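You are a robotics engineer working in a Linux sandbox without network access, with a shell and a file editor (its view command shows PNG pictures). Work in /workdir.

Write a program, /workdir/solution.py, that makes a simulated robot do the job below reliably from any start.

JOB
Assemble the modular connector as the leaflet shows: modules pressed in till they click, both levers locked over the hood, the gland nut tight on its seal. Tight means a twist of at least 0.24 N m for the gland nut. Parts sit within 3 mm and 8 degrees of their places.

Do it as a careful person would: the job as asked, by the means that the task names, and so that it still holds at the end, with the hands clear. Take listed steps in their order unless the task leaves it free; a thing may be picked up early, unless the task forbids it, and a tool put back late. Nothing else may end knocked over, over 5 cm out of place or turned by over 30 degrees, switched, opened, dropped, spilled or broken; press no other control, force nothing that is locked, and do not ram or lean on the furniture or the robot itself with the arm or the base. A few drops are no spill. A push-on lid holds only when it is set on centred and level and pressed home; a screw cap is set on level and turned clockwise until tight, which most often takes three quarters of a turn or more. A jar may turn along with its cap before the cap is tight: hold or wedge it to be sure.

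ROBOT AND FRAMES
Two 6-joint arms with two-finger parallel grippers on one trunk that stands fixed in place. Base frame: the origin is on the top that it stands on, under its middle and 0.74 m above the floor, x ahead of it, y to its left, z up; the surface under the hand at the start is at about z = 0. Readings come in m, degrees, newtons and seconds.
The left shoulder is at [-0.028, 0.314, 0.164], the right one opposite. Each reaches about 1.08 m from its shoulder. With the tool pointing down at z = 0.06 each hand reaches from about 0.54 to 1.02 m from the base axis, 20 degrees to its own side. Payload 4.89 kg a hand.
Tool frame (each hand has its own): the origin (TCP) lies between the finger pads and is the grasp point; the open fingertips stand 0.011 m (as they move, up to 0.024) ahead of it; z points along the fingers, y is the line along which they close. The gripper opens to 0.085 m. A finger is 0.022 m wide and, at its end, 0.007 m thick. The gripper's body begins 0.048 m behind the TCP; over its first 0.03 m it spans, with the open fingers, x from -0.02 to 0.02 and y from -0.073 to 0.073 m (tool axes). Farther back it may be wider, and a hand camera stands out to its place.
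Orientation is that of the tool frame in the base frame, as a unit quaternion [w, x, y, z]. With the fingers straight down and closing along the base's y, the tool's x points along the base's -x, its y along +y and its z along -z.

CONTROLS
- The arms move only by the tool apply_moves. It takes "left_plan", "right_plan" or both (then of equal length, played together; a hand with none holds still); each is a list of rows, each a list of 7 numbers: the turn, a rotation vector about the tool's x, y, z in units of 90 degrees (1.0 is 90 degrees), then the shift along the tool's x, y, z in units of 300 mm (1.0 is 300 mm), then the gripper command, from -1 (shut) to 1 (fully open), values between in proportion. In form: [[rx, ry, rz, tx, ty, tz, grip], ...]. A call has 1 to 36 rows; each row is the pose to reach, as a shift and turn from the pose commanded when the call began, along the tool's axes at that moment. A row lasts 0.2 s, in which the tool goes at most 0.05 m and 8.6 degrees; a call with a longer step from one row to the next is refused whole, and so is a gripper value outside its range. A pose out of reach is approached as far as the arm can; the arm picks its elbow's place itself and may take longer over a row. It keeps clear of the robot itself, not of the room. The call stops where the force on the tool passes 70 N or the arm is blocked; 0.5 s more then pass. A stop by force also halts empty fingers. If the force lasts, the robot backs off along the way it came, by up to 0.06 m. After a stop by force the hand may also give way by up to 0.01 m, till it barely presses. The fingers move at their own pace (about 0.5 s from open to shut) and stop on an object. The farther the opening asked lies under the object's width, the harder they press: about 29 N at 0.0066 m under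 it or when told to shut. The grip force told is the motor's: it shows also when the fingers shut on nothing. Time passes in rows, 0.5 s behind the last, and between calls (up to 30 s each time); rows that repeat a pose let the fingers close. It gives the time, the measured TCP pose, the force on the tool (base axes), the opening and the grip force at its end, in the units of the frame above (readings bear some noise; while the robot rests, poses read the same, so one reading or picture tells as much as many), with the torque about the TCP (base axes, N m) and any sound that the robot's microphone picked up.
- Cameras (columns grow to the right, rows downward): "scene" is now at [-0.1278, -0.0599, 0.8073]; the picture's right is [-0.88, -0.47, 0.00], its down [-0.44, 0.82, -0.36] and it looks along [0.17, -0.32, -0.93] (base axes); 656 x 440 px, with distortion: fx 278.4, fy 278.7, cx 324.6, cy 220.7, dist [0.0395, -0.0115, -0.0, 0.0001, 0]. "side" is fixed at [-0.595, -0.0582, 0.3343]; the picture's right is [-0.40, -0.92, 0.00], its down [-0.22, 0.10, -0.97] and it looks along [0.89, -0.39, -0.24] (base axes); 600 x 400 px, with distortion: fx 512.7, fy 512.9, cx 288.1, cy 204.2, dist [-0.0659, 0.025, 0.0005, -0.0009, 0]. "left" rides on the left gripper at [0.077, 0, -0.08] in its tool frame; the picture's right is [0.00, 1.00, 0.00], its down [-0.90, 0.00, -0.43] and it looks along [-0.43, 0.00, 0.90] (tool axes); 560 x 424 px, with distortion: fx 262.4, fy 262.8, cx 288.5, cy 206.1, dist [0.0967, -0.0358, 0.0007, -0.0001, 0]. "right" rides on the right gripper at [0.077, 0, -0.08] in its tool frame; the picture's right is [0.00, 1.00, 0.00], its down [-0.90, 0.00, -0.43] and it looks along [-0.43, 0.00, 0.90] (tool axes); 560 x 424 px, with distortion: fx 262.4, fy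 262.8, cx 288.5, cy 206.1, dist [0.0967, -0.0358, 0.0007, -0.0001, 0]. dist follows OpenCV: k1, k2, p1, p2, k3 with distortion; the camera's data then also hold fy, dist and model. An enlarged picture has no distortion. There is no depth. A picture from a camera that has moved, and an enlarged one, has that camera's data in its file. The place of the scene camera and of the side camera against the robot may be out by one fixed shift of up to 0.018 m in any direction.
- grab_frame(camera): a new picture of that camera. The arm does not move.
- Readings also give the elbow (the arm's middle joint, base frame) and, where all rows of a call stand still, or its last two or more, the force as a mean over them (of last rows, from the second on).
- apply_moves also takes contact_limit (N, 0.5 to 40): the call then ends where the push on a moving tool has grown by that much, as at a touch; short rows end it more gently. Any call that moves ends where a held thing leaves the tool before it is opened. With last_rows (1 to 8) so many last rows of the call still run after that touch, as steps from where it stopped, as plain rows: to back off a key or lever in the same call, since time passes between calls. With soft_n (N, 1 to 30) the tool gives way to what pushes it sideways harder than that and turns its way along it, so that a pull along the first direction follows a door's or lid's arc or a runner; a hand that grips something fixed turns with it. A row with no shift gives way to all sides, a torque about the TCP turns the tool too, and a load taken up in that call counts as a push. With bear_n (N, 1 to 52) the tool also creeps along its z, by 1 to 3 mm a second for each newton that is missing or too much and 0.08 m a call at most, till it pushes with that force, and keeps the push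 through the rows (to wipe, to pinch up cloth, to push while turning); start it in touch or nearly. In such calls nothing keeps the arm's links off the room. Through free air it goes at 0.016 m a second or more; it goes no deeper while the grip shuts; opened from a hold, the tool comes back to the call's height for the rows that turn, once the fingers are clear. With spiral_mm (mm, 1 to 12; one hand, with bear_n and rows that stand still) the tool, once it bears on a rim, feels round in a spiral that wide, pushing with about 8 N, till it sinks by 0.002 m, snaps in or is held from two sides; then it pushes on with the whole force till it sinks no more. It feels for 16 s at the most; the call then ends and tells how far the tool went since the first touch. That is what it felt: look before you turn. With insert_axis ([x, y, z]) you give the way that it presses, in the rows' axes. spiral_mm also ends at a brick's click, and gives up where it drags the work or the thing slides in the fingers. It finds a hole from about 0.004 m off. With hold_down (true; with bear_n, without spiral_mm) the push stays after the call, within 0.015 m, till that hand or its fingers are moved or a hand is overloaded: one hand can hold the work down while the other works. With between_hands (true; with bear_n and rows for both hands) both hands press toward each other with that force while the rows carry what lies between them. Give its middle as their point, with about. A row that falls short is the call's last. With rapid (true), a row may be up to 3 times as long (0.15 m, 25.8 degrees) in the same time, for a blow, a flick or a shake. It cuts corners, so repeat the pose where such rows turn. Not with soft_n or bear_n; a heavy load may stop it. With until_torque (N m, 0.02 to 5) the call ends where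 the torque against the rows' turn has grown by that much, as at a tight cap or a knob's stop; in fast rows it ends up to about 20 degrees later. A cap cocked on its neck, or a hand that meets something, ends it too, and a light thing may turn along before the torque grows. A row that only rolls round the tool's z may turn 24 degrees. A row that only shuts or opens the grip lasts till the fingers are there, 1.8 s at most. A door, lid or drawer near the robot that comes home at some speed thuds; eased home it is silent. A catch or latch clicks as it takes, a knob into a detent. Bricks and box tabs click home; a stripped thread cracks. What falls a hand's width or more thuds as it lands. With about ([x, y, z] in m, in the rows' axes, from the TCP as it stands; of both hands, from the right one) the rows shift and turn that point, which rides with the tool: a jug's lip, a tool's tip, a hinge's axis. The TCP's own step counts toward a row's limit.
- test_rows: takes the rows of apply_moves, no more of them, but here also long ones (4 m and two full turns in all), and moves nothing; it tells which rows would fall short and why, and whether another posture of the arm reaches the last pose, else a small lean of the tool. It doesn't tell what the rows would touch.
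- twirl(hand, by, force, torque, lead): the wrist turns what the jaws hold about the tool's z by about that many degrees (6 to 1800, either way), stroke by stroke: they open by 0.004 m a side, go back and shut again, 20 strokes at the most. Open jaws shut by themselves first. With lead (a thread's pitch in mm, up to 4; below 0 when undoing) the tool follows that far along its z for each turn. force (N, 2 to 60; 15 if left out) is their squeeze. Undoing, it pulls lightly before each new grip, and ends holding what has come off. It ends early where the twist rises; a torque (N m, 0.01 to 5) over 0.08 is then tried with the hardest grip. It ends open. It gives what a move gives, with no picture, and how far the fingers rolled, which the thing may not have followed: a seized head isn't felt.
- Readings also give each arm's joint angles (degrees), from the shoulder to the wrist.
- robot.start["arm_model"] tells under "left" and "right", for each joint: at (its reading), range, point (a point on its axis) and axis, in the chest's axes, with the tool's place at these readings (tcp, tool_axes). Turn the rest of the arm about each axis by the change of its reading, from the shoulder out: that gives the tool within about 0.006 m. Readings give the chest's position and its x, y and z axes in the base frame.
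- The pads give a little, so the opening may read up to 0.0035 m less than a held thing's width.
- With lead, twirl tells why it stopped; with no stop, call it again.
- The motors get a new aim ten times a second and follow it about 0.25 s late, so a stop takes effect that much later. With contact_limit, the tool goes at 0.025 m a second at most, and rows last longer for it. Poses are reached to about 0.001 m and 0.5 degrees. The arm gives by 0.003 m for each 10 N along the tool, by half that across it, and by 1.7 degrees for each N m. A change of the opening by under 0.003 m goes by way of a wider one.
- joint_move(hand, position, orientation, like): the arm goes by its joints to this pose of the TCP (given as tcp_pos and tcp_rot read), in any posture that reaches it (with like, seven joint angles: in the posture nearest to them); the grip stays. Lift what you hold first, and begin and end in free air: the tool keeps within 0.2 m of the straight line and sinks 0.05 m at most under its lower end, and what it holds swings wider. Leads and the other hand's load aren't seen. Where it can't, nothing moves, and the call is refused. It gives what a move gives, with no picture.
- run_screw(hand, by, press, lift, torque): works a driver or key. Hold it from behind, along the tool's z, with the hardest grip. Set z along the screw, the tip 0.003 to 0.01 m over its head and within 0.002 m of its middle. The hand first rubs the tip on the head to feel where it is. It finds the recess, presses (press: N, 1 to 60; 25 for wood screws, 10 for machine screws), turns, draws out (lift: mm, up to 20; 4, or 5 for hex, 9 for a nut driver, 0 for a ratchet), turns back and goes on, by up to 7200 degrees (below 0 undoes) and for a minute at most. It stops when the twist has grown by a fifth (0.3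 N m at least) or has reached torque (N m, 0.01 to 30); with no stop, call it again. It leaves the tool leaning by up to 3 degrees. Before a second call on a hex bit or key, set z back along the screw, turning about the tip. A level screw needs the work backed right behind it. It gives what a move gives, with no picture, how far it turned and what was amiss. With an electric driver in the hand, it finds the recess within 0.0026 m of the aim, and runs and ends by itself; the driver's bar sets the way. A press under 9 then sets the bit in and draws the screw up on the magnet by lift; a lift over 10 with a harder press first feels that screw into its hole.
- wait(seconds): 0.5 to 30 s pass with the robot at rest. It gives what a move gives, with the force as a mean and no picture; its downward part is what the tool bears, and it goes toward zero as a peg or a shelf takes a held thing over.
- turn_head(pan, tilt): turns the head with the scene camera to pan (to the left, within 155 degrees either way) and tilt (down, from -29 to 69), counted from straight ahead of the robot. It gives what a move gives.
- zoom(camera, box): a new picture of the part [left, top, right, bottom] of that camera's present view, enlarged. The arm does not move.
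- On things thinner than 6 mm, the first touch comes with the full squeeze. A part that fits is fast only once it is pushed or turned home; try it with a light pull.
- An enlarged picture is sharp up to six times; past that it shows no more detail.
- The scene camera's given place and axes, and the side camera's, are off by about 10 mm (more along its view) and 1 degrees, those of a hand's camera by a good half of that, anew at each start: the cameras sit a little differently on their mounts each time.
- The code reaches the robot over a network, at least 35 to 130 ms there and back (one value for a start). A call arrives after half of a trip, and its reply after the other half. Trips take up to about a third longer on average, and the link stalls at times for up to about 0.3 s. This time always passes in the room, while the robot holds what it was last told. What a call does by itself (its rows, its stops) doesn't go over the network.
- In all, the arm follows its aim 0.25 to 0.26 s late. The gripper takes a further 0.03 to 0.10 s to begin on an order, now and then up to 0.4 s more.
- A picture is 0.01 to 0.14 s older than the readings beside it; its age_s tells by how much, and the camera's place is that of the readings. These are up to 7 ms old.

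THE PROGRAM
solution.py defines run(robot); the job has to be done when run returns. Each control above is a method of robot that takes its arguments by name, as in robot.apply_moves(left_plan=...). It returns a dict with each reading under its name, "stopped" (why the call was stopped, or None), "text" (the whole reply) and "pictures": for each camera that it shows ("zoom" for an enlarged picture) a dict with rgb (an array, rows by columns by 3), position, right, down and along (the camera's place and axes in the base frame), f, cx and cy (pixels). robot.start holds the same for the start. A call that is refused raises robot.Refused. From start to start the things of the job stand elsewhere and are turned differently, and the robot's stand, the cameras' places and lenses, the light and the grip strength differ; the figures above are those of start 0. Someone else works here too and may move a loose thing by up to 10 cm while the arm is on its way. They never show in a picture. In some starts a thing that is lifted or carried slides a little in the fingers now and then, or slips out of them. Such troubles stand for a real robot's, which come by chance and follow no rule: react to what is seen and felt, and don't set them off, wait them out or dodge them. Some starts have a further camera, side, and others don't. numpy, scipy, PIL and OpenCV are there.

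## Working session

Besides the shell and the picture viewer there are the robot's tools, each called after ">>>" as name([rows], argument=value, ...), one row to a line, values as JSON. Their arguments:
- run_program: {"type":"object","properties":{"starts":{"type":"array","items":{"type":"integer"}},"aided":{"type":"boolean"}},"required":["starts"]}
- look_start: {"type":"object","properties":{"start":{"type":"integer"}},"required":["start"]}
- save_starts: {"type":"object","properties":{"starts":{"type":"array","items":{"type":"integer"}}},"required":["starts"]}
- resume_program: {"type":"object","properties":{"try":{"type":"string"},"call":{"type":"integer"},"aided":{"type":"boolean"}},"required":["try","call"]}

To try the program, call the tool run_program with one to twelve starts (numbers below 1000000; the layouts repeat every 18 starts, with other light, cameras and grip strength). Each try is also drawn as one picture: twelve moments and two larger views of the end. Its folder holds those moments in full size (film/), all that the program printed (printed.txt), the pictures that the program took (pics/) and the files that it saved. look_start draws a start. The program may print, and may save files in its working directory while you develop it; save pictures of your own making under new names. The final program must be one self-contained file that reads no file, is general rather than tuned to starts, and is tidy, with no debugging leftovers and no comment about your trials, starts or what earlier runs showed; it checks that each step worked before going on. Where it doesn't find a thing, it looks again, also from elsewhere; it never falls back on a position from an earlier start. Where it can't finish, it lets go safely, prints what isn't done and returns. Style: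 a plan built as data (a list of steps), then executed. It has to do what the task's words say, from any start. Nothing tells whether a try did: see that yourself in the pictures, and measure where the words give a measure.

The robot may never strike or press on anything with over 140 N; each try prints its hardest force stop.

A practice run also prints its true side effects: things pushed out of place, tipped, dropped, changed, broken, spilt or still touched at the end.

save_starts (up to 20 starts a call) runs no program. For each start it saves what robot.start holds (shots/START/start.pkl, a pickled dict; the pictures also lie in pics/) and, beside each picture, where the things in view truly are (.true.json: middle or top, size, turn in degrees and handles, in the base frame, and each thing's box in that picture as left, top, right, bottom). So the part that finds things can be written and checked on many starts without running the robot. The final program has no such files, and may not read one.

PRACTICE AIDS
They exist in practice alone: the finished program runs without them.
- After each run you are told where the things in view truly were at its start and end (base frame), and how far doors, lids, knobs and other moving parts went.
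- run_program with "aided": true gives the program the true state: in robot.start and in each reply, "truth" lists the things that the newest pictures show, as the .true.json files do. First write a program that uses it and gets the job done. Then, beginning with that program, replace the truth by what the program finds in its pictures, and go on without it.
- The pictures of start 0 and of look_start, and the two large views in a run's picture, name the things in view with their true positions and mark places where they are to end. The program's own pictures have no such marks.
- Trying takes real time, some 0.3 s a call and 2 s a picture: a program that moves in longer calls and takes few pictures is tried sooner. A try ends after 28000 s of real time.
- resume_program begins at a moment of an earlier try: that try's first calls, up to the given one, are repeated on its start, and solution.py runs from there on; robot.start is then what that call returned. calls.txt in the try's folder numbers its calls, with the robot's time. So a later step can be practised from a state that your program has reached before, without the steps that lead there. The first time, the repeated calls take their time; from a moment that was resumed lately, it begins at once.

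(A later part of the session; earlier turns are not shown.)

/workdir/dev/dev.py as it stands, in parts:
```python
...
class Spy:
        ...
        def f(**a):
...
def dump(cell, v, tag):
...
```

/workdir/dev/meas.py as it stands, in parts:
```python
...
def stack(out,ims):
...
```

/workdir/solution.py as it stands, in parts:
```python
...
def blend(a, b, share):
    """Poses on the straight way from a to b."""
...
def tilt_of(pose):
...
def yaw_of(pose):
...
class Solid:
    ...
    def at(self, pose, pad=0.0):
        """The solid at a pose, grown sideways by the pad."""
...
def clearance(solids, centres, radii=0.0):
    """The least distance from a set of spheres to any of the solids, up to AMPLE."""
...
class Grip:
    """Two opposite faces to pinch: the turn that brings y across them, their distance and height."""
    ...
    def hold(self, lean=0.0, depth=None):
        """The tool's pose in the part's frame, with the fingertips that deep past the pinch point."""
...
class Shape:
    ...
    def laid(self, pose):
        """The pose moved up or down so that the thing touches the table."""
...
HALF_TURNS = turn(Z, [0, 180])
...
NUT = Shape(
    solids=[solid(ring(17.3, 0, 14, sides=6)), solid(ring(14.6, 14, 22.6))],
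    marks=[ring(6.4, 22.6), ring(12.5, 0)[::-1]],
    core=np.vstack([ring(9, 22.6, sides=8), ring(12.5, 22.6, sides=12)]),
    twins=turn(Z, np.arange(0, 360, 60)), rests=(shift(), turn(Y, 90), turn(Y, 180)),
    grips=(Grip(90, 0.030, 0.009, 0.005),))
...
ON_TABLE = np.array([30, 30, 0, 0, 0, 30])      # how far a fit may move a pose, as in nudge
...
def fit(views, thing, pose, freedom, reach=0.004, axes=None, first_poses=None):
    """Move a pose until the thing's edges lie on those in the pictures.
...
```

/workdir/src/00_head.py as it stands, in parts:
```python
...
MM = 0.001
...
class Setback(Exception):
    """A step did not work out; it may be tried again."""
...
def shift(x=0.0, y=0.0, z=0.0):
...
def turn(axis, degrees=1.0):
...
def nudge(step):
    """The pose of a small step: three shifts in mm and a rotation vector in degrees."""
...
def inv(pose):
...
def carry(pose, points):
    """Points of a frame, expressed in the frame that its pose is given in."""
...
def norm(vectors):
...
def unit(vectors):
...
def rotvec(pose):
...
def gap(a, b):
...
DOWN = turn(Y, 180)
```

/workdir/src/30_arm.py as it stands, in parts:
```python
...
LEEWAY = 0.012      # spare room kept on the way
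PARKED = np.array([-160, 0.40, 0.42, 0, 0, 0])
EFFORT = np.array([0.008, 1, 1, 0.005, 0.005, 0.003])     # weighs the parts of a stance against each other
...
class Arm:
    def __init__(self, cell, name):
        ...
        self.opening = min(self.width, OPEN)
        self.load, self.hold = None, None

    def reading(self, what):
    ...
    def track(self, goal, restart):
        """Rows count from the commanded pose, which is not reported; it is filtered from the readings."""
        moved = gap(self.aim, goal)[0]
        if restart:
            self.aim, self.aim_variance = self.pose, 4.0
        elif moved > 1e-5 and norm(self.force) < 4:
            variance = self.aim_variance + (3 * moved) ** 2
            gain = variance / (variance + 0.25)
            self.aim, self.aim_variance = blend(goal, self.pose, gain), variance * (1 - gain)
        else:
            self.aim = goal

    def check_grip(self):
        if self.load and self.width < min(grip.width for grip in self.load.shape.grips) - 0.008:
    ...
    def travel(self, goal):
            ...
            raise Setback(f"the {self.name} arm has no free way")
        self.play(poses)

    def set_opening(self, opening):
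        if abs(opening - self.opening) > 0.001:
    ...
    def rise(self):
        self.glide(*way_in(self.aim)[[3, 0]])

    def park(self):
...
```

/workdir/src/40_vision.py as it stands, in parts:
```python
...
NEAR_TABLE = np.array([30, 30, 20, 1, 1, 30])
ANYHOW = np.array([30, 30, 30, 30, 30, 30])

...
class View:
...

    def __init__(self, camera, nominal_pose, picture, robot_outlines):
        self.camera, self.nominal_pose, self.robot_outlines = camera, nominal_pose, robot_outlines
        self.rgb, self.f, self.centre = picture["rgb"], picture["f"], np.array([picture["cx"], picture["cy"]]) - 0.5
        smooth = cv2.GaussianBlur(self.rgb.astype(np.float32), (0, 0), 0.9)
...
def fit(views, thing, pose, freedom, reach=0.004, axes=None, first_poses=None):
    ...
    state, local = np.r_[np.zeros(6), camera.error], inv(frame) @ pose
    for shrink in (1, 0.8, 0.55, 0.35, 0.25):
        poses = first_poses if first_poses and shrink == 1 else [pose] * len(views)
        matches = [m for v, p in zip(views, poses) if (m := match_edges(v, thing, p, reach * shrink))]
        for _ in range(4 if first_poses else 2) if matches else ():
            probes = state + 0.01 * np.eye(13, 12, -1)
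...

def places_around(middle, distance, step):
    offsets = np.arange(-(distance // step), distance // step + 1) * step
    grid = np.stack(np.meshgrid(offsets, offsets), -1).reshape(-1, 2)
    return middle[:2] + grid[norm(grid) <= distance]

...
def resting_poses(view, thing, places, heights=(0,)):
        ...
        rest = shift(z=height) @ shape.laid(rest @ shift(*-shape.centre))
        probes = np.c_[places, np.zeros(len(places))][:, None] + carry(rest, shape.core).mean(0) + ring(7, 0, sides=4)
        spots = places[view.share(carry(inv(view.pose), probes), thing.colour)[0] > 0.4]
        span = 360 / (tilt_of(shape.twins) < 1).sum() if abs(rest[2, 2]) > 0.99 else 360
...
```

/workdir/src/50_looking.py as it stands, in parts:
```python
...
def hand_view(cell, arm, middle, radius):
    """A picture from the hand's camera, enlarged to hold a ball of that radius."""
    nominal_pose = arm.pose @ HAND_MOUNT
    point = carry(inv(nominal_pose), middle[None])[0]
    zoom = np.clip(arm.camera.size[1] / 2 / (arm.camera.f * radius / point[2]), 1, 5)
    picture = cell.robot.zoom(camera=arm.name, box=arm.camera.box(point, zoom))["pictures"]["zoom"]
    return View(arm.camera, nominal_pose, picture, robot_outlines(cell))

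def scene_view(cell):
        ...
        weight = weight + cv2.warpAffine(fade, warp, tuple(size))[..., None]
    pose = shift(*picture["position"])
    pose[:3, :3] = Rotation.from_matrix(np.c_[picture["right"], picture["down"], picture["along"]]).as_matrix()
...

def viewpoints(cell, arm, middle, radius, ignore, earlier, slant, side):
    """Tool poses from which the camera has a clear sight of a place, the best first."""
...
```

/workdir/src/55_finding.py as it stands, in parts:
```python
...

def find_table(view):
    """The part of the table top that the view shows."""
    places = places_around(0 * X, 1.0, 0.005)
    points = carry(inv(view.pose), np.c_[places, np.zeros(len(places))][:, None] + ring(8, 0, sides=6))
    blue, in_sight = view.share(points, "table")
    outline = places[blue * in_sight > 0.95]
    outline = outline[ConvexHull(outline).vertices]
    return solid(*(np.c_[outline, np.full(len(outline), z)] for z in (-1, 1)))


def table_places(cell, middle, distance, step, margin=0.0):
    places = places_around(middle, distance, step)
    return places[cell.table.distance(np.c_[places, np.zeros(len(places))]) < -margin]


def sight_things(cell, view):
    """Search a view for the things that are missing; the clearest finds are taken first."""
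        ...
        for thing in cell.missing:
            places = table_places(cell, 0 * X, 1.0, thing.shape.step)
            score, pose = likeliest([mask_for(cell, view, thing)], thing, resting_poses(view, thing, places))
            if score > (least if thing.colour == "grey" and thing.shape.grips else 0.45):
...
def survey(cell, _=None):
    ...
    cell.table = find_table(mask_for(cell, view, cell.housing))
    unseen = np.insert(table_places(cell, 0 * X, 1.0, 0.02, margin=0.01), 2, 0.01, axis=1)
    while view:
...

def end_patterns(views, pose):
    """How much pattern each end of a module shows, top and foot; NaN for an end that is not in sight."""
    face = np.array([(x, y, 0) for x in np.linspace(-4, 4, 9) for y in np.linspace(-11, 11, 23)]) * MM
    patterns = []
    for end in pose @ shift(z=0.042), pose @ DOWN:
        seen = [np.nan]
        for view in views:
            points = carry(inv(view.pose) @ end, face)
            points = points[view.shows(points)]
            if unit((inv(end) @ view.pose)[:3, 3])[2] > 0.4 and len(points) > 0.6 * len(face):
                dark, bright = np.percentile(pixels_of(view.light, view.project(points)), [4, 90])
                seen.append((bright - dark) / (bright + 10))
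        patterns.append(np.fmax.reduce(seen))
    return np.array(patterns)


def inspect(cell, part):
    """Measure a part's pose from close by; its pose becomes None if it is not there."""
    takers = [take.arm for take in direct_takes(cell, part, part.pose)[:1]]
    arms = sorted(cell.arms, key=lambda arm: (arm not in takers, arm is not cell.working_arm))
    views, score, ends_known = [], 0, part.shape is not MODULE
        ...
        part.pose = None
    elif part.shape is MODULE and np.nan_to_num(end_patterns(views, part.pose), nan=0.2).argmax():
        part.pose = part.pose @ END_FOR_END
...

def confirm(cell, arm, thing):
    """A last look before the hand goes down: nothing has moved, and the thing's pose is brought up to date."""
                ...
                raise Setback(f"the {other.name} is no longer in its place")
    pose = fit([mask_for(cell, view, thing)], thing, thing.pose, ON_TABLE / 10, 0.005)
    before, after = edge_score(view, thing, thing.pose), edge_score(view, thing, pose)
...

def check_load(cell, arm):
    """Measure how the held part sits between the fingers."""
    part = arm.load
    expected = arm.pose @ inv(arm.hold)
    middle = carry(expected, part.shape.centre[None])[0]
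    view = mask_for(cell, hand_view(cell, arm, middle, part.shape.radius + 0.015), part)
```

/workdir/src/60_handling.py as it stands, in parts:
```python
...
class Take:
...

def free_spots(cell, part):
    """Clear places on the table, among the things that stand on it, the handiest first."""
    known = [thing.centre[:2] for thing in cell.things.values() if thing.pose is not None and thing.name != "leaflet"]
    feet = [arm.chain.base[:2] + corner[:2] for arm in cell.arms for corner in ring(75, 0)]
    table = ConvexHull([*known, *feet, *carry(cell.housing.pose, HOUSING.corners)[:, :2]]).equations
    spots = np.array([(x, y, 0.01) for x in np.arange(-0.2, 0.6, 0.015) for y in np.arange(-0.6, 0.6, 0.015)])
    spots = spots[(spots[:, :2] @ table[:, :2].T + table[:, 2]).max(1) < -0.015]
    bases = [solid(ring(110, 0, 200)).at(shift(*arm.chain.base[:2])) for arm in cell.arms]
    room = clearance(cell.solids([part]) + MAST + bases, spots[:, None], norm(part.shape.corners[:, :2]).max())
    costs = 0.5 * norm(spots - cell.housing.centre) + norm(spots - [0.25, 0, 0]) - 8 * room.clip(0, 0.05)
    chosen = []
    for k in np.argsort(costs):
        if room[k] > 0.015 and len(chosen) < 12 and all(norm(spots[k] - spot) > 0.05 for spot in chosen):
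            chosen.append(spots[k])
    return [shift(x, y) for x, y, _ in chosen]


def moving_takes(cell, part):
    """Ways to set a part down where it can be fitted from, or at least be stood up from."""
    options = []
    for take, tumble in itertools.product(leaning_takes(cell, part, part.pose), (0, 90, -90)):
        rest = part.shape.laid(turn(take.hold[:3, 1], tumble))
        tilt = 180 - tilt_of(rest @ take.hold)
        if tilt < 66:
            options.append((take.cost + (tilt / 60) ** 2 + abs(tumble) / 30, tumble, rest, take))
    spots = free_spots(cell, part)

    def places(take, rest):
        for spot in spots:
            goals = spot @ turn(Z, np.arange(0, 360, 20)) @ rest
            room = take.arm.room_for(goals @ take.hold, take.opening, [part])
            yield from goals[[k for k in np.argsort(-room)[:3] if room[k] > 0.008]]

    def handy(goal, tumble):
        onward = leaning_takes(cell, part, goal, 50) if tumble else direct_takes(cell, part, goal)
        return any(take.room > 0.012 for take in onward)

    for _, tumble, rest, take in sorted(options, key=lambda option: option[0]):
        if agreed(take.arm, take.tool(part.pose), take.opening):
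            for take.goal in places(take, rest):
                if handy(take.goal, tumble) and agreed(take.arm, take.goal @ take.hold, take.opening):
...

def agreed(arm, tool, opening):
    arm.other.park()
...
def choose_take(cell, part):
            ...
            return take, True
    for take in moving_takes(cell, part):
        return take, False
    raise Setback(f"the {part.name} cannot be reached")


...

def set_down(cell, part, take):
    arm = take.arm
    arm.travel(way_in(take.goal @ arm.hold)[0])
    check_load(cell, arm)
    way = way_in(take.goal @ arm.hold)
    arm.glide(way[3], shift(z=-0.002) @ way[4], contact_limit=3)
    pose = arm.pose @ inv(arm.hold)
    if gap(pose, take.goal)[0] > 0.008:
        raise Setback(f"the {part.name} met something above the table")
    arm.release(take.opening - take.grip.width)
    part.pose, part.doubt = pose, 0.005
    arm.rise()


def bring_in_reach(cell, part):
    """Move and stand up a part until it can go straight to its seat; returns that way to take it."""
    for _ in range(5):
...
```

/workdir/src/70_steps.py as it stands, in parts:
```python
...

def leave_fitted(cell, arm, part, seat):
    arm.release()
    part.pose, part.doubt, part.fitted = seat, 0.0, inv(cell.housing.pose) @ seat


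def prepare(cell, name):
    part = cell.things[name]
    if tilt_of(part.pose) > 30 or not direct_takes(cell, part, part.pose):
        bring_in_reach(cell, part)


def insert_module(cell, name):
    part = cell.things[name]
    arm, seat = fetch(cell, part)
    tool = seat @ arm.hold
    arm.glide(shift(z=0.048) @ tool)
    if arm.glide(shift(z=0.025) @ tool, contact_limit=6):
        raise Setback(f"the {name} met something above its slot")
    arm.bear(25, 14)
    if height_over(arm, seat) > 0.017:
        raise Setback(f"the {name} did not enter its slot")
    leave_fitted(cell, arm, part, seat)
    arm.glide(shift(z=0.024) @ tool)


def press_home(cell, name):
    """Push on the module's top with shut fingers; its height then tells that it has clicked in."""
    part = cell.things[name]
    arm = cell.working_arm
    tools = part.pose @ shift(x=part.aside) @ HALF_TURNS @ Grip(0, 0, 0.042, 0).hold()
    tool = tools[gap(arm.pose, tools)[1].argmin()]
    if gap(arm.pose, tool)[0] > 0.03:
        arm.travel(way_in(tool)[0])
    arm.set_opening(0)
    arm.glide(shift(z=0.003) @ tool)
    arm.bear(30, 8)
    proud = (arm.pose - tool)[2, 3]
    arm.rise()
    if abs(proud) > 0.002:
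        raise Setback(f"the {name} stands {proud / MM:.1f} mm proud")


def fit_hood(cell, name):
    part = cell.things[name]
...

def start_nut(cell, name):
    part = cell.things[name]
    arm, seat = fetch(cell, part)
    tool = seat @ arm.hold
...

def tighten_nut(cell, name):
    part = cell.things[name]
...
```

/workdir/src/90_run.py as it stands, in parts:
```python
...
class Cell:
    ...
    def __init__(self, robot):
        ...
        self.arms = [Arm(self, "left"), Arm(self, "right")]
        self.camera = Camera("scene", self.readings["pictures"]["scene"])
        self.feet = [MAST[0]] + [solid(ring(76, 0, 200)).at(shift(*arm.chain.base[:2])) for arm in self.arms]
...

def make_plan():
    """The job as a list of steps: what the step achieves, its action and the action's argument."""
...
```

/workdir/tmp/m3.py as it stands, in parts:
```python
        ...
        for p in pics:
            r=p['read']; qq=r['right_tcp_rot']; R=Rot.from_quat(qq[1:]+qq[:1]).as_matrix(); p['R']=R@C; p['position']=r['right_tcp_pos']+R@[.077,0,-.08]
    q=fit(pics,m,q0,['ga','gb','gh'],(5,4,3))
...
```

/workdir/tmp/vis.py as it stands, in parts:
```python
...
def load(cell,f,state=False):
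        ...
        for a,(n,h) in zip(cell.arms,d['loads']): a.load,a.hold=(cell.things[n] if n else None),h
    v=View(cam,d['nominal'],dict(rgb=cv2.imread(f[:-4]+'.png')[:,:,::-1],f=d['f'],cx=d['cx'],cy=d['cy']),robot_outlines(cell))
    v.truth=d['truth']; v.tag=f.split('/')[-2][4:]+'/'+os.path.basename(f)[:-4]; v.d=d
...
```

View /workdir/tmp/a.jpg

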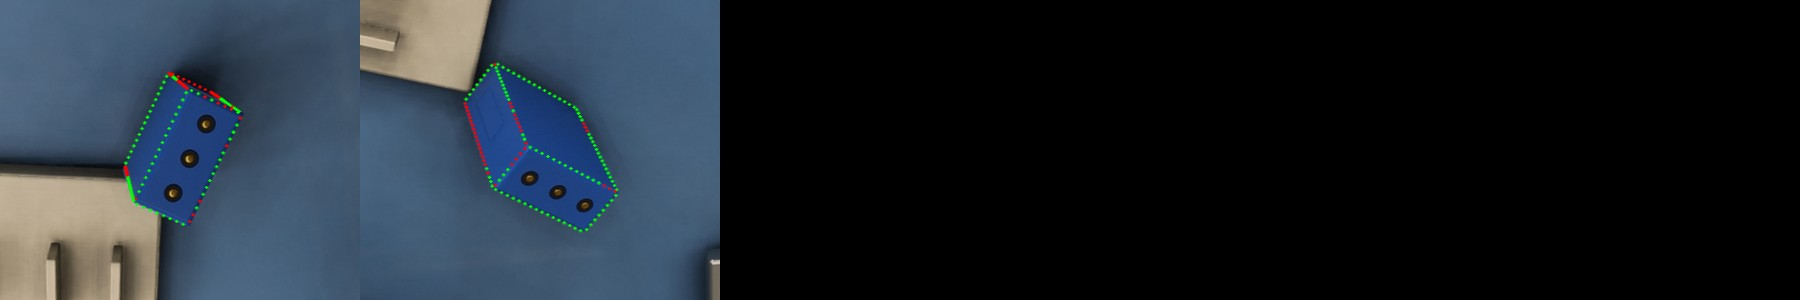

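```bash
cd /workdir/tmp && ls ../runs/015_start4/pics | tail -3; cat ../runs/015_start4/pics/$(ls ../runs/015_start4/pics | grep json | tail -1); cat > v6.py <<'E'
from vis import *
print({k:v for k,v in START0['pictures']['right'].items() if k!='rgb'})
for r in (8,):
    c=newcell(); v=load(c,files(f'015_start{r}','scene')[0]); calibrate_scene_camera(c,v); t=c.things['leaflet']; c.table=find_table(mask_for(c,v,t)); print(v.d['read']['right_tcp_rot'])
    T=tpose(load(newcell(),files(f'015_start{r}')[-1]).truth['leaflet'])
    P=resting_poses(v,t,table_places(c,0*X,1,t.shape.step)); s=colour_score(v,t,P,t.shape.step); k=np.argsort(-s)[:5]
    print(gap(T,P)[0].min(), T[:3,3], t.shape.centre)
    p=fit([v],t,T,ON_TABLE); print(r,s[k],gap(T,P[k]),colour_score(v,t,T[None],t.shape.step),edge_score(v,t,p),colour_score(v,t,p[None],0.003))
E
python3 v6.py
```

```text
100_zoom.png
103_zoom.json
103_zoom.png
{"position": [0.0754, 0.0728, 0.2017], "right": [-0.9382, 0.346, -0.0021], "down": [0.2435, 0.6646, 0.7065], "along": [0.2459, 0.6624, -0.7077], "f": 411.2, "cx": 278.7, "cy": 208.9, "age_s": 0.028}{'position': array([ 0.22, -0.77,  0.33]), 'right': array([-0.,  1.,  0.]), 'down': array([ 0.9 , -0.  ,  0.43]), 'along': array([ 0.43,  0.  , -0.9 ]), 'f': 262.4, 'cx': 288.5, 'cy': 206.1, 'fy': 262.8, 'dist': array([ 0.1 , -0.04,  0.  , -0.  ,  0.  ]), 'model': 'radial', 'age_s': 0.027}
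[-0.004, 0.985, 0.174, 0.0]
0.06946526713859451 [-0.17  0.07  0.  ] [0.   0.   0.13]
8 [0.81 0.81 0.81 0.81 0.79] (array([0.24, 0.19, 0.22, 0.22, 0.11]), array([144.47, 137.41, 144.47, 137.41, 144.47])) [0.91] 0.8496533891229213 [0.9]
```

```bash
cd /workdir && python3 - <<'E'
p='src/40_vision.py'; s=open(p).read()
s=s.replace('''        probes = np.c_[places, np.zeros(len(places))][:, None] + carry(rest, shape.core).mean(0) + ring(7, 0, sides=4)
''','''        probes = places[:, None] + carry(rest, shape.core).mean(0) + shape.radius * ring(280, 0, sides=4)
''')
s=s.replace('''    grid = np.stack(np.meshgrid(offsets, offsets), -1).reshape(-1, 2)
    return middle[:2] + grid[norm(grid) <= distance]''','''    grid = np.stack(np.meshgrid(offsets, offsets, 0), -1).reshape(-1, 3)
    return middle * (X + Y) + grid[norm(grid) <= distance]''')
s=s.replace('''def places_around(middle, distance, step):
''','''def places_around(middle, distance, step):
    """A grid of points on the table's level."""
''')
s=s.replace('''    def __init__(self, camera, nominal_pose, picture, robot_outlines):
        self.camera, self.nominal_pose, self.robot_outlines = camera, nominal_pose, robot_outlines
''','''    def __init__(self, camera, picture, robot_outlines):
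        self.camera, self.robot_outlines = camera, robot_outlines
        axes = np.c_[picture["right"], picture["down"], picture["along"]]
        self.nominal_pose = shift(*picture["position"]) @ turn(rotvec(axes))
''')
open(p,'w').write(s)
p='src/50_looking.py'; s=open(p).read()
s=s.replace('''    nominal_pose = arm.pose @ HAND_MOUNT
    point = carry(inv(nominal_pose), middle[None])[0]
''','''    point = carry(inv(arm.pose @ HAND_MOUNT @ nudge(arm.camera.error)), middle[None])[0]
''')
s=s.replace("View(arm.camera, nominal_pose, picture,","View(arm.camera, picture,")
old=s[s.index('    pose = shift(*picture["position"])'):s.index("def viewpoints")]
s=s.replace(old,'''    return View(camera, dict(picture, rgb=total / weight, f=f, cx=centre[0], cy=centre[1]), robot_outlines(cell))


''')
open(p,'w').write(s)
p='src/55_finding.py'; s=open(p).read()
old=s[s.index("def find_table"):s.index("def sight_things")]
s=s.replace(old,'''def find_table(view):
    """The part of the table top that the view shows."""
    places = places_around(0 * X, 1.0, 0.005)
    bare, in_sight = view.share(carry(inv(view.pose), places[:, None] + ring(8, 0, sides=6)), "table")
    outline = places[bare * in_sight > 0.95]
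    outline = outline[ConvexHull(outline[:, :2]).vertices]
    return solid(outline - Z, outline + Z)


def table_places(cell, step, margin=0.0):
    places = places_around(0 * X, 1.0, step)
    return places[cell.table.distance(places) < -margin]


''')
s=s.replace('''            places = table_places(cell, 0 * X, 1.0, thing.shape.step)
''','''            places = table_places(cell, thing.shape.step)
''')
s=s.replace("np.insert(table_places(cell, 0 * X, 1.0, 0.02, margin=0.01), 2, 0.01, axis=1)","table_places(cell, 0.02) + 0.01 * Z")
old=s[s.index("def end_patterns"):s.index("def inspect")]
s=s.replace(old,'''def end_patterns(views, pose):
    """How strongly contacts show on a module's top and on its foot; NaN for an end that is not in sight."""
    face = np.stack(np.meshgrid(np.arange(-3, 4), np.arange(-11, 12), 0), -1)[:, :, 0] * MM
    patterns = np.full(2, np.nan)
    for (k, end), view in itertools.product(enumerate([pose @ shift(z=0.042), pose @ DOWN]), views):
        points = carry(inv(view.pose) @ end, face)
        light = np.where(view.shows(points), pixels_of(view.light, view.project(points)), np.nan)
        if unit((inv(end) @ view.pose)[:3, 3])[2] > 0.4 and np.isnan(light).mean() < 0.4:
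            ripple = np.nanpercentile(abs(light[4:] - 2 * light[2:-2] + light[:-4]), 80)
            patterns[k] = np.fmax(patterns[k], ripple / (np.nanmean(light) + 10))
    return patterns


''')
s=s[:s.index("def check_load")]+'''def check_load(cell, arm):
    """Measure how the held part sits between the fingers."""
    part = arm.load
    expected = arm.pose @ inv(arm.hold)
    middle = carry(expected, part.shape.centre[None])[0]
    view = mask_for(cell, hand_view(cell, arm, middle, part.shape.radius + 0.015), part)
    pads = arm.pose @ shift(z=fingertip(arm.width) - 0.006)
    slides = nudge([[x, 0, z, 0, lean, 0] for x, z, lean in itertools.product((0, -4, 4), (0, 4), (0, -12, 12))])
    poses = [fit([view], part, pads @ slide @ inv(pads) @ expected, IN_FINGERS, 0.003, pads) for slide in slides]
    scores = [edge_score(view, part, pose) - 10 * gap(pose, expected)[0] for pose in poses]
    if max(scores) < 0.45:
        raise Setback(f"the {part.name} does not sit in the fingers as it should")
    arm.hold = inv(poses[np.argmax(scores)]) @ arm.pose
'''
open(p,'w').write(s)
p='src/40_vision.py'; s=open(p).read()
s=s.replace("ANYHOW =","IN_FINGERS = np.array([2, 0.1, 0.5, 0.1, 1, 0.1])\nANYHOW =")
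open(p,'w').write(s)
E
cd tmp; python3 - <<'E'
s=open('vis.py').read()
s=s.replace("v=View(cam,d['nominal'],dict(","N=d['nominal']; v=View(cam,dict(position=N[:3,3],right=N[:3,0],down=N[:3,1],along=N[:3,2],")
open('vis.py','w').write(s)
E
export OMP_NUM_THREADS=1; timeout 500 python3 v7.py | grep -E "start|tilt 90|orange"
```

```text
015_start0 [] ['blue module'] 4
  orange 0.96 0.94 tilt 0 z 21.0 [-0.  -0.4  0. ] [-0.4  0.3  0. ] [1.09  nan] 0.7s
015_start1 [] [] 4
  blue m 0.99 0.96 tilt 90 z 7.3 [  0.    0.2 177.3] [-0.1  0.   0. ] [ nan 0.04] 1.2s
  orange 0.98 0.95 tilt 0 z 21.0 [-0.2 -0.4  1.9] [0.  0.2 0. ] [0.41  nan] 0.8s
  grey m 0.95 0.96 tilt 90 z 7.3 [ 0.2  0.3 92.7] [0.2 0.2 0. ] [ nan 0.94] 1.2s
015_start4 [] [] 5
  orange 0.96 0.95 tilt 0 z 21.0 [ 0.1 -0.6  0.2] [0.8 0.9 0. ] [0.49  nan] 0.7s
015_start5 [] [] 4
  orange 0.99 0.94 tilt 90 z 7.3 [-0.2 -0.4 97.8] [-0.2  0.3  0. ] [nan nan] 1.1s
015_start8 [] ['leaflet'] 6
  orange 0.96 0.96 tilt 0 z 21.0 [-0.4  0.1  1.3] [-0.  0. -0.] [0.65  nan] 0.7s
015_start9 ['nut'] [] 5
  green  0.96 0.95 tilt 90 z 6.8 [-0.3  0.  23.8] [0.3 0.5 0.5] [ nan 0.92] 1.2s
  orange 0.98 0.97 tilt 0 z 21.0 [-0.8 -0.   0.6] [-0.  0.  0.] [0.86  nan] 0.7s
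```

```bash
cd /workdir && python3 - <<'E'
p='src/40_vision.py'; s=open(p).read()
s=s.replace('''    for shrink in (1, 0.8, 0.55, 0.35, 0.25):
        poses = first_poses if first_poses and shrink == 1 else [pose] * len(views)
        matches = [m for v, p in zip(views, poses) if (m := match_edges(v, thing, p, reach * shrink))]
''','''    for k, reach in enumerate(np.geomspace(reach, MM, 5 + int(reach / 0.005))):
        poses = first_poses if first_poses and k == 0 else [pose] * len(views)
        matches = [m for v, p in zip(views, poses) if (m := match_edges(v, thing, p, reach))]
''')
open(p,'w').write(s)

p='src/55_finding.py'; s=open(p).read()
s=s.replace("nan=0.2)","nan=0.15)")
old=s[s.index("def confirm("):s.index("    pose = fit([mask_for(cell, view, thing)], thing, thing.pose, ON_TABLE / 10")]
s=s.replace(old,'''def glance(cell, arm, middle):
    """A last look before the hand goes down, to see that everything in sight is still in its place."""
    view = hand_view(cell, arm, middle, 0.12)
    for thing in cell.things.values():
        if thing.pose is not None:
            core = carry(inv(view.pose) @ thing.pose, thing.shape.core)
            bare, in_sight = mask_for(cell, view, thing).share(core, "table")
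            if bare > 0.5 and in_sight > 0.4:
                raise Setback(f"the {thing.name} is no longer in its place")
    return view


def confirm(cell, arm, thing):
    """Bring the pose of the thing under the hand up to date."""
    view = glance(cell, arm, thing.centre)
''')
old=s[s.index("    if max(scores) < 0.45:"):]
s=s.replace(old,'''    if max(scores) > 0.45:
        arm.hold = inv(poses[np.argmax(scores)]) @ arm.pose
    return max(scores) > 0.45
''').replace('"""Measure how the held part sits between the fingers."""','"""Measure how the held part sits between the fingers; False if it is not near where it should be."""')
open(p,'w').write(s)

p='src/30_arm.py'; s=open(p).read()
s=s.replace('''        self.load, self.hold = None, None
''','''        self.load, self.hold = None, None     # the part in the fingers, and the tool's pose in its frame
        self.hover = None                     # where the last journey ended
''')
s=s.replace('''        self.play(poses)

    def set_opening''','''        self.hover = None
        self.play(poses)
        self.hover = goal

    def set_opening''')
s=s.replace('''        self.glide(*way_in(self.aim)[[3, 0]])
''','''        if self.hover is not None and (climb := (self.hover - self.aim)[:3, 3])[2] > 0.005:
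            self.glide(shift(z=min(climb[2], 0.02)) @ self.aim, shift(*climb) @ self.aim)
''')
old=s[s.index("        moved = gap(self.aim, goal)[0]"):s.index("    def check_grip")]
s=s.replace(old,'''        moved = gap(self.aim, goal)[0]
        if restart:
            self.aim, self.aim_variance = shift(*-self.force * GIVE) @ self.pose, 4.0
        elif norm(self.force) < 4 and (moved > 1e-5 or self.aim_variance > 1):
            variance = self.aim_variance + (3 * moved) ** 2
            gain = variance / (variance + 0.25)
            self.aim, self.aim_variance = blend(goal, self.pose, gain), variance * (1 - gain)
        else:
            self.aim = goal

''')
s=s.replace("PARKED = ","GIVE = np.array([0.15, 0.15, 0.3]) * MM     # how far the arm yields to each newton\nPARKED = ")
open(p,'w').write(s)

p='src/60_handling.py'; s=open(p).read()
old=s[s.index("def free_spots"):s.index("def agreed")]
s=s.replace(old,'''def free_spots(cell, part):
    """Clear places on the table, the handiest first."""
    spots = table_places(cell, 0.015, margin=0.08) + 0.005 * Z
    feet = [foot.at(shift(), 0.035) for foot in cell.feet]
    room = clearance(cell.solids([part]) + feet, spots[:, None], norm(part.shape.corners[:, :2]).max())
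    costs = 0.5 * norm(spots - cell.housing.centre) + norm(spots - 0.25 * X) - 8 * room
    chosen = []
    for k in np.argsort(costs):
        if room[k] > 0.015 and len(chosen) < 12 and all(norm(spots[k] - spot) > 0.05 for spot in chosen):
            chosen.append(spots[k])
    return [shift(x, y) for x, y, _ in chosen]


def moving_take(cell, part, ways):
    """One of the ways to hold a part, with a place where it can then be fitted from, or be stood up from."""
    options = []
    for take, tumble in itertools.product(ways, (0, 90, -90)):
        rest = part.shape.laid(turn(take.hold[:3, 1], tumble))
        tilt = 180 - tilt_of(rest @ take.hold)
        if tilt < 66:
            options.append((take.cost + (tilt / 60) ** 2 + abs(tumble) / 30, tumble, rest, take))
    spots = free_spots(cell, part)

    def places(take, rest):
        for spot in spots:
            goals = spot @ turn(Z, np.arange(0, 360, 20)) @ rest
            room = take.arm.room_for(goals @ take.hold, take.opening, [part])
            yield from goals[[k for k in np.argsort(crowding(room) + take.arm.effort(goals @ take.hold))[:3]
                              if room[k] > 0.008]]

    def handy(goal, tumble):
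        onward = leaning_takes(cell, part, goal, 50) if tumble else direct_takes(cell, part, goal)
        return any(take.room > 0.012 for take in onward)

    for _, tumble, rest, take in sorted(options, key=lambda option: option[0]):
        if take.arm.load or agreed(take.arm, take.tool(part.pose), take.opening):
            for take.goal in places(take, rest):
                if handy(take.goal, tumble) and agreed(take.arm, take.goal @ take.hold, take.opening):
                    return take
    raise Setback(f"there is no way to move the {part.name}")


''')
s=s.replace('''    for take in moving_takes(cell, part):
        return take, False
    raise Setback(f"the {part.name} cannot be reached")
''','''    return moving_take(cell, part, leaning_takes(cell, part, part.pose)), False
''')
old=s[s.index("def set_down"):s.index("def bring_in_reach")]
s=s.replace(old,'''def set_down(cell, part, take):
    arm = take.arm
    arm.travel(way_in(take.goal @ arm.hold)[0])
    glance(cell, arm, take.goal[:3, 3])
    check_load(cell, arm)
    way = way_in(take.goal @ arm.hold)
    arm.glide(way[3], shift(z=-0.003) @ way[4], contact_limit=3)
    pose = arm.pose @ inv(arm.hold)
    if gap(pose, take.goal)[0] > 0.012:
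        raise Setback(f"the {part.name} met something above the table")
    arm.release(take.opening - take.grip.width)
    cell.note(part, part.shape.laid(pose), SIGHTED)
    arm.rise()


''')
s=s.replace('''        inspect(cell, part)
        take, direct''','''        inspect(cell, part)
        if part.pose is None:
            raise Setback(f"the {part.name} is not where it was")
        take, direct''')
s=s.replace('''    check_load(cell, arm)
    return arm, cell''','''    if not check_load(cell, arm):
        raise Setback(f"the {part.name} has slid in the fingers")
    return arm, cell''')
open(p,'w').write(s)

p='src/70_steps.py'; s=open(p).read()
old=s[s.index("def leave_fitted"):s.index("def fit_hood")]
s=s.replace(old,'''def leave_fitted(cell, arm, part, seat):
    arm.release()
    part.fitted = inv(cell.housing.pose) @ seat
    cell.note(part, seat, MEASURED)


def go_over(cell, tools, opening):
    """Have a hand above one of these poses, given in the housing's frame. Returns the arm and that pose."""
    arm = cell.working_arm
    distances, angles = gap(arm.pose, cell.housing.pose @ tools)
    if distances.min() < 0.03:
        return arm, cell.housing.pose @ tools[angles.argmin()]
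    options = [(room, arm, tool) for arm in cell.arms
               for room, tool in zip(arm.room_for(cell.housing.pose @ tools, opening, cell.assembly), tools)]
    for room, arm, tool in sorted(options, key=lambda option: -option[0]):
        if room > 0 and agreed(arm, cell.housing.pose @ tool, opening):
            arm.opening = opening
            arm.travel(way_in(cell.housing.pose @ tool)[0])
            confirm(cell, arm, cell.housing)
            return arm, cell.housing.pose @ tool
    raise Setback("the connector cannot be reached")


def prepare(cell, name):
    part = cell.things[name]
    if tilt_of(part.pose) > 30 or not direct_takes(cell, part, part.pose):
        bring_in_reach(cell, part)


def insert_module(cell, part):
    arm, seat = fetch(cell, part)
    tool = seat @ arm.hold
    arm.glide(shift(z=0.048) @ tool)
    if arm.glide(shift(z=0.025) @ tool, contact_limit=6):
        raise Setback(f"the {part.name} met something above its slot")
    arm.bear(25, 14)
    if height_over(arm, seat) > 0.017:
        raise Setback(f"the {part.name} did not enter its slot")
    leave_fitted(cell, arm, part, seat)
    arm.glide(shift(z=0.022) @ arm.aim)


def fit_module(cell, name):
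    """Put a module into its slot and push on its top; its height then tells that it has clicked in."""
    part = cell.things[name]
    if part.fitted is None:
        insert_module(cell, part)
    arm, tool = go_over(cell, part.fitted @ shift(x=part.aside) @ HALF_TURNS @ Grip(0, 0, 0.042, 0).hold(), 0)
    arm.set_opening(0)
    arm.glide(shift(z=0.002) @ tool, contact_limit=8)
    arm.bear(30, 12)
    proud = (arm.pose - tool)[2, 3]
    arm.rise()
    if proud < -0.004:
        part.fitted = None
    if abs(proud) > 0.002:
        raise Setback(f"the {name} has not clicked in")


''')
s=s.replace('''def start_nut(cell, name):
    part = cell.things[name]
''','''def start_nut(cell, part):
''')
s=s.replace('''    arm = cell.working_arm
    tool = part.pose @ NUT.grips[0].hold()
''','''    if part.fitted is None:
        start_nut(cell, part)
    arm, tool = go_over(cell, part.fitted @ NUT.twins @ NUT.grips[0].hold(), 0.046)
''').replace("def tighten_nut","def fit_nut")
s+='''

def withdraw(cell, _=None):
    for arm in cell.arms:
        if arm.load is None and arm.opening < arm.width - 0.004:
            arm.release()
        arm.rise()


def empty_hands(cell, _=None):
    for arm in cell.arms:
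        if part := arm.load:
            grip = min(part.shape.grips, key=lambda grip: abs(grip.width - arm.width))
            held = Take(0, arm, grip, shift(), arm.hold, grip.width + 0.02, 0)
            set_down(cell, part, moving_take(cell, part, [held]))


def stand_clear(cell, _=None):
    for arm in cell.arms:
        arm.park()
'''
open(p,'w').write(s)

p='src/90_run.py'; s=open(p).read()
s=s[:s.index("def make_plan")]+'''MODULES = ["grey module", "orange module", "green module", "blue module"]

# Each step: what it achieves, the action that achieves it, and the action's argument.
PLAN = [
    ("all things found", survey, None),
    *[(f"{name} upright and within reach", prepare, name) for name in MODULES + ["hood", "seal", "nut"]],
    *[(f"{name} clicked into its slot", fit_module, name) for name in MODULES],
    ("hood on the housing", fit_hood, "hood"),
    ("first lever locked", lock_lever, 0),
    ("second lever locked", lock_lever, 1),
    ("seal in the gland", fit_seal, "seal"),
    ("gland nut tight", fit_nut, "nut"),
    ("hands clear", stand_clear, None),
]
RECOVERY = [withdraw, survey, empty_hands]
SAFE_STOP = [withdraw, empty_hands, stand_clear]
ATTEMPTS = 6


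def carry_out(cell, step):
    """Do one step, with a fresh look at everything after each setback. Returns whether it was achieved."""
    outcome, action, argument = step
    for attempt in range(ATTEMPTS):
        try:
            for remedy in RECOVERY if attempt else ():
                remedy(cell)
            if not (attempt and action in RECOVERY):
                action(cell, argument)
            print("done:", outcome)
            return True
        except (Setback, cell.robot.Refused) as trouble:
            print("setback:", trouble)
    return False


def run(robot):
    cell = Cell(robot)
    left = list(itertools.dropwhile(lambda step: carry_out(cell, step), PLAN))
    for action in SAFE_STOP if left else ():
        try:
            action(cell)
        except (Setback, robot.Refused) as trouble:
            print("setback:", trouble)
    for outcome, _, _ in left:
        print("NOT DONE:", outcome)
'''
open(p,'w').write(s)

open('dev/full.py','w').write('''
ATTEMPTS = 4
def terr(cell, t, pose=None):
    k = cell.robot.truth.get(t.name); pose = t.pose if pose is None else pose
    if k is None or pose is None: return None
    return ((carry(pose, t.shape.centre[None])[0] - k['centre']) * 1e3).round(1), 'tilt', round(tilt_of(pose), 1), k['tilt'], 'yaw', round(yaw_of(pose), 1), k['yaw']
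_hv, _sv, _in, _cf, _cl, _su, _pk, _sd, _run = hand_view, scene_view, inspect, confirm, check_load, survey, pick, set_down, run
def hand_view(cell, *a):
    v = _hv(cell, *a); f = sys._getframe(1)
    if f.f_code.co_name in ('look_at', 'glance'): f = f.f_back
    if f.f_code.co_name == '<genexpr>': f = f.f_back
    t = f.f_locals.get('part') or f.f_locals.get('thing') or f.f_locals.get('housing')
    dump(cell, v, f.f_code.co_name[:7].strip('_') + '_' + (t.name if t else '')); return v
def scene_view(cell):
    v = _sv(cell); dump(cell, v, 'scene'); return v
def inspect(cell, part):
    _in(cell, part); print('  inspect', cell.robot.n, part.name, terr(cell, part))
def confirm(cell, arm, t):
    old = t.pose; _cf(cell, arm, t); print('  confirm', cell.robot.n, t.name, ((t.pose - old)[:2, 3] * 1e3).round(1), terr(cell, t))
def check_load(cell, arm):
    old = arm.hold; r = _cl(cell, arm); d = inv(arm.hold) @ old
    print('  load', cell.robot.n, arm.load.name, r, ((inv(arm.hold) - inv(old))[:3, 3] * 1e3).round(1), rotvec(d).round(1), 'w', arm.width, terr(cell, arm.load, arm.pose @ inv(arm.hold))); return r
def pick(cell, part, take):
    print('  pick', cell.robot.n, part.name, take.arm.name, 'tilt', round(180 - tilt_of(take.tool(part.pose))), 'room', round(take.room, 3), 'open', round(take.opening, 3)); _pk(cell, part, take)
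def run(robot):
    spy = Spy(robot)
    try: _run(spy)
    except Exception: traceback.print_exc(file=sys.stdout)
    print('real', round(time.time() - spy.t0), 'cpu', round(time.process_time()))
    sys.__stdout__.write(''.join(l for l in open('log.txt') if l.startswith(('setback', 'NOT', 'real', 'Trace')))[:700])
''')
E
cat > build.sh <<'E'
cd /workdir; cat src/*.py dev/dev.py dev/${1:-full}.py > solution.py; python3 -m py_compile solution.py
E
bash build.sh; cd tmp; export OMP_NUM_THREADS=1; timeout 500 python3 v7.py | grep -E "start"
```

```text
015_start0 [] ['blue module'] 4
015_start1 [] ['nut'] 4
015_start4 [] [] 5
015_start5 [] [] 4
015_start8 [] ['leaflet'] 7
015_start9 ['nut'] [] 6
```

>>> run_program(starts=[17,2,3], aided=true)

```text
start 17: the program ran to its end; ended at 774 s after 324 calls; force stops 0; side effects: none; picture: runs/016_start17/film.png
truly, at the start (base frame, m): connector housing middle [0.164, 0.055, 0.024], turned 97.0 degrees; connector hood middle [0.252, 0.278, 0.037], turned -86.0 degrees; gland seal middle [0.132, 0.291, 0.011], turned 40.0 degrees; grey power module middle [0.343, -0.103, 0.021], turned 72.0 degrees; orange signal module middle [0.316, -0.055, 0.021], turned 131.0 degrees; green data module middle [0.314, 0.151, 0.021], turned 115.0 degrees; blue air module middle [0.273, -0.209, 0.021], turned 88.0 degrees; gland nut middle [0.002, 0.144, 0.011], turned -73.0 degrees; module board middle [0.18, -0.17, 0.009], turned 90.0 degrees
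truly, at the end (base frame, m): connector housing middle [0.164, 0.055, 0.024], turned 97.0 degrees; connector hood middle [0.164, 0.055, 0.077], turned -83.0 degrees; gland seal middle [0.292, 0.034, 0.008], turned 154.0 degrees; grey power module middle [0.167, 0.028, 0.045], turned -83.0 degrees; orange signal module middle [0.165, 0.046, 0.045], turned -83.0 degrees; green data module middle [0.163, 0.064, 0.045], turned -84.0 degrees; blue air module middle [0.16, 0.082, 0.045], turned 97.0 degrees; gland nut middle [0.002, 0.144, 0.011], turned -73.0 degrees
truly, parts that move: right locking lever turns from 0 (shut) to 50 (open) degrees: 50 at the start, -0 to 50 on the way, 0 at the end; left locking lever turns from 0 (shut) to 50 (open) degrees: 50 at the start, -0 to 50 on the way, 0 at the end
setback: the lever did not stop in its locked place
setback: the lever did not stop in its locked place
setback: the seal slipped out of the fingers
setback: the seal slipped out of the fingers
setback: the seal did not enter the gland
setback: the seal slipped out of the fingers
NOT DONE: seal in the gland
NOT DONE: gland nut tight
NOT DONE: hands clear
real 571 cpu 97

start 2: the program ran to its end; ended at 763 s after 332 calls; force stops 0; side effects: none; picture: runs/016_start2/film.png
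truly, at the start (base frame, m): connector housing middle [0.162, 0.201, 0.024], turned -90.0 degrees; connector hood middle [0.255, 0.001, 0.037], turned -21.0 degrees; gland seal middle [0.044, 0.201, 0.011], turned 153.0 degrees; grey power module middle [0.273, 0.16, 0.021], turned -25.0 degrees; orange signal module middle [0.342, 0.386, 0.021], turned -58.0 degrees; green data module middle [0.271, 0.318, 0.021], turned -35.0 degrees; blue air module middle [0.27, 0.381, 0.021], turned -58.0 degrees; gland nut middle [0.08, 0.064, 0.011], turned 134.0 degrees; leaflet middle [0.501, 0.29, 0.133], turned -85.0 degrees; right locking lever middle [0.162, 0.141, 0.026], turned to 50.0 degrees (shut 0.0, open 50.0); left locking lever middle [0.163, 0.26, 0.026], turned to 50.0 degrees (shut 0.0, open 50.0); module board middle [0.17, 0.42, 0.009], turned -90.0 degrees
truly, at the end (base frame, m): connector housing middle [0.161, 0.2, 0.024], turned -91.0 degrees; connector hood middle [0.47, -0.304, 0.023], turned 178.0 degrees; gland seal middle [0.044, 0.201, 0.011], turned 153.0 degrees; grey power module middle [0.162, 0.227, 0.045], turned 89.0 degrees; orange signal module middle [0.162, 0.209, 0.045], turned -92.0 degrees; green data module middle [0.161, 0.191, 0.045], turned -91.0 degrees; blue air module middle [0.161, 0.173, 0.045], turned 89.0 degrees; gland nut middle [0.332, 0.085, 0.011], turned 43.0 degrees
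truly, parts that move: right locking lever turns from 0 (shut) to 50 (open) degrees: 50 at the start, 50 to 50 on the way, 50 at the end; left locking lever turns from 0 (shut) to 50 (open) degrees: 50 at the start, 50 to 50 on the way, 50 at the end
setback: the nut slipped out of the fingers
setback: the right arm was stopped: stopped in row 4 (right hand): the held thing left the tool; the commanded pose is now the measured one
setback: the right arm was stopped: stopped in row 4 (right hand): the held thing left the tool; the commanded pose is now the measured one
setback: the right arm was stopped: stopped in row 3 (right hand): the held thing left the tool; the commanded pose is now the measured one
setback: the blue module slipped out of the fingers
setback: the right arm was stopped: stopped in row 6 (right hand): the held thing left the tool; the commanded pose is now the measured one
setback: the hood has slid in the fingers
se

start 3: the program ran to its end; ended at 1709 s after 599 calls; force stops 0; side effects: none; picture: runs/016_start3/film.png
truly, at the start (base frame, m): connector housing middle [0.204, 0.308, 0.024], turned -133.0 degrees; connector hood middle [0.059, 0.15, 0.037], turned -47.0 degrees; gland seal middle [0.018, 0.243, 0.011], turned -83.0 degrees; grey power module middle [0.541, 0.496, 0.021], turned 8.0 degrees; orange signal module middle [0.519, 0.371, 0.021], turned -78.0 degrees; green data module middle [0.246, 0.168, 0.021], turned 32.0 degrees; blue air module middle [0.345, 0.285, 0.021], turned -19.0 degrees; gland nut middle [0.188, 0.042, 0.011], turned -93.0 degrees; module board middle [0.346, 0.46, 0.009], turned -135.0 degrees; leaflet middle [0.433, 0.062, 0.133], turned -134.0 degrees; left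 locking lever middle [0.245, 0.351, 0.026], turned to 50.0 degrees (shut 0.0, open 50.0); right locking lever middle [0.164, 0.264, 0.026], turned to 50.0 degrees (shut 0.0, open 50.0)
truly, at the end (base frame, m): connector housing middle [0.203, 0.307, 0.024], turned -133.0 degrees; connector hood middle [0.059, 0.15, 0.037], turned -47.0 degrees; gland seal middle [0.018, 0.243, 0.011], turned -83.0 degrees; grey power module middle [0.222, 0.327, 0.045], turned 47.0 degrees; orange signal module middle [0.209, 0.314, 0.045], turned 47.0 degrees; green data module middle [0.197, 0.304, 0.061], turned 47.0 degrees; blue air module middle [0.345, 0.285, 0.021], turned -19.0 degrees; gland nut middle [0.188, 0.042, 0.011], turned -93.0 degrees
truly, parts that move: left locking lever turns from 0 (shut) to 50 (open) degrees: 50 at the start, 50 to 50 on the way, 50 at the end; right locking lever turns from 0 (shut) to 50 (open) degrees: 50 at the start, 50 to 50 on the way, 50 at the end
setback: the right arm fell short
setback: the green module has not clicked in
setback: not found: green module
setback: the right arm has no free way
setback: the right arm has no free way
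setback: the right arm has no free way
NOT DONE: green module clicked into its slot
NOT DONE: blue module clicked into its slot
NOT DONE: hood on the housing
NOT DONE: first lever locked
NOT DONE: second lever locked
NOT DONE: seal in the gland
NOT DONE: gland nut tight
NOT DONE: hands clear
real 947 cpu 85
```

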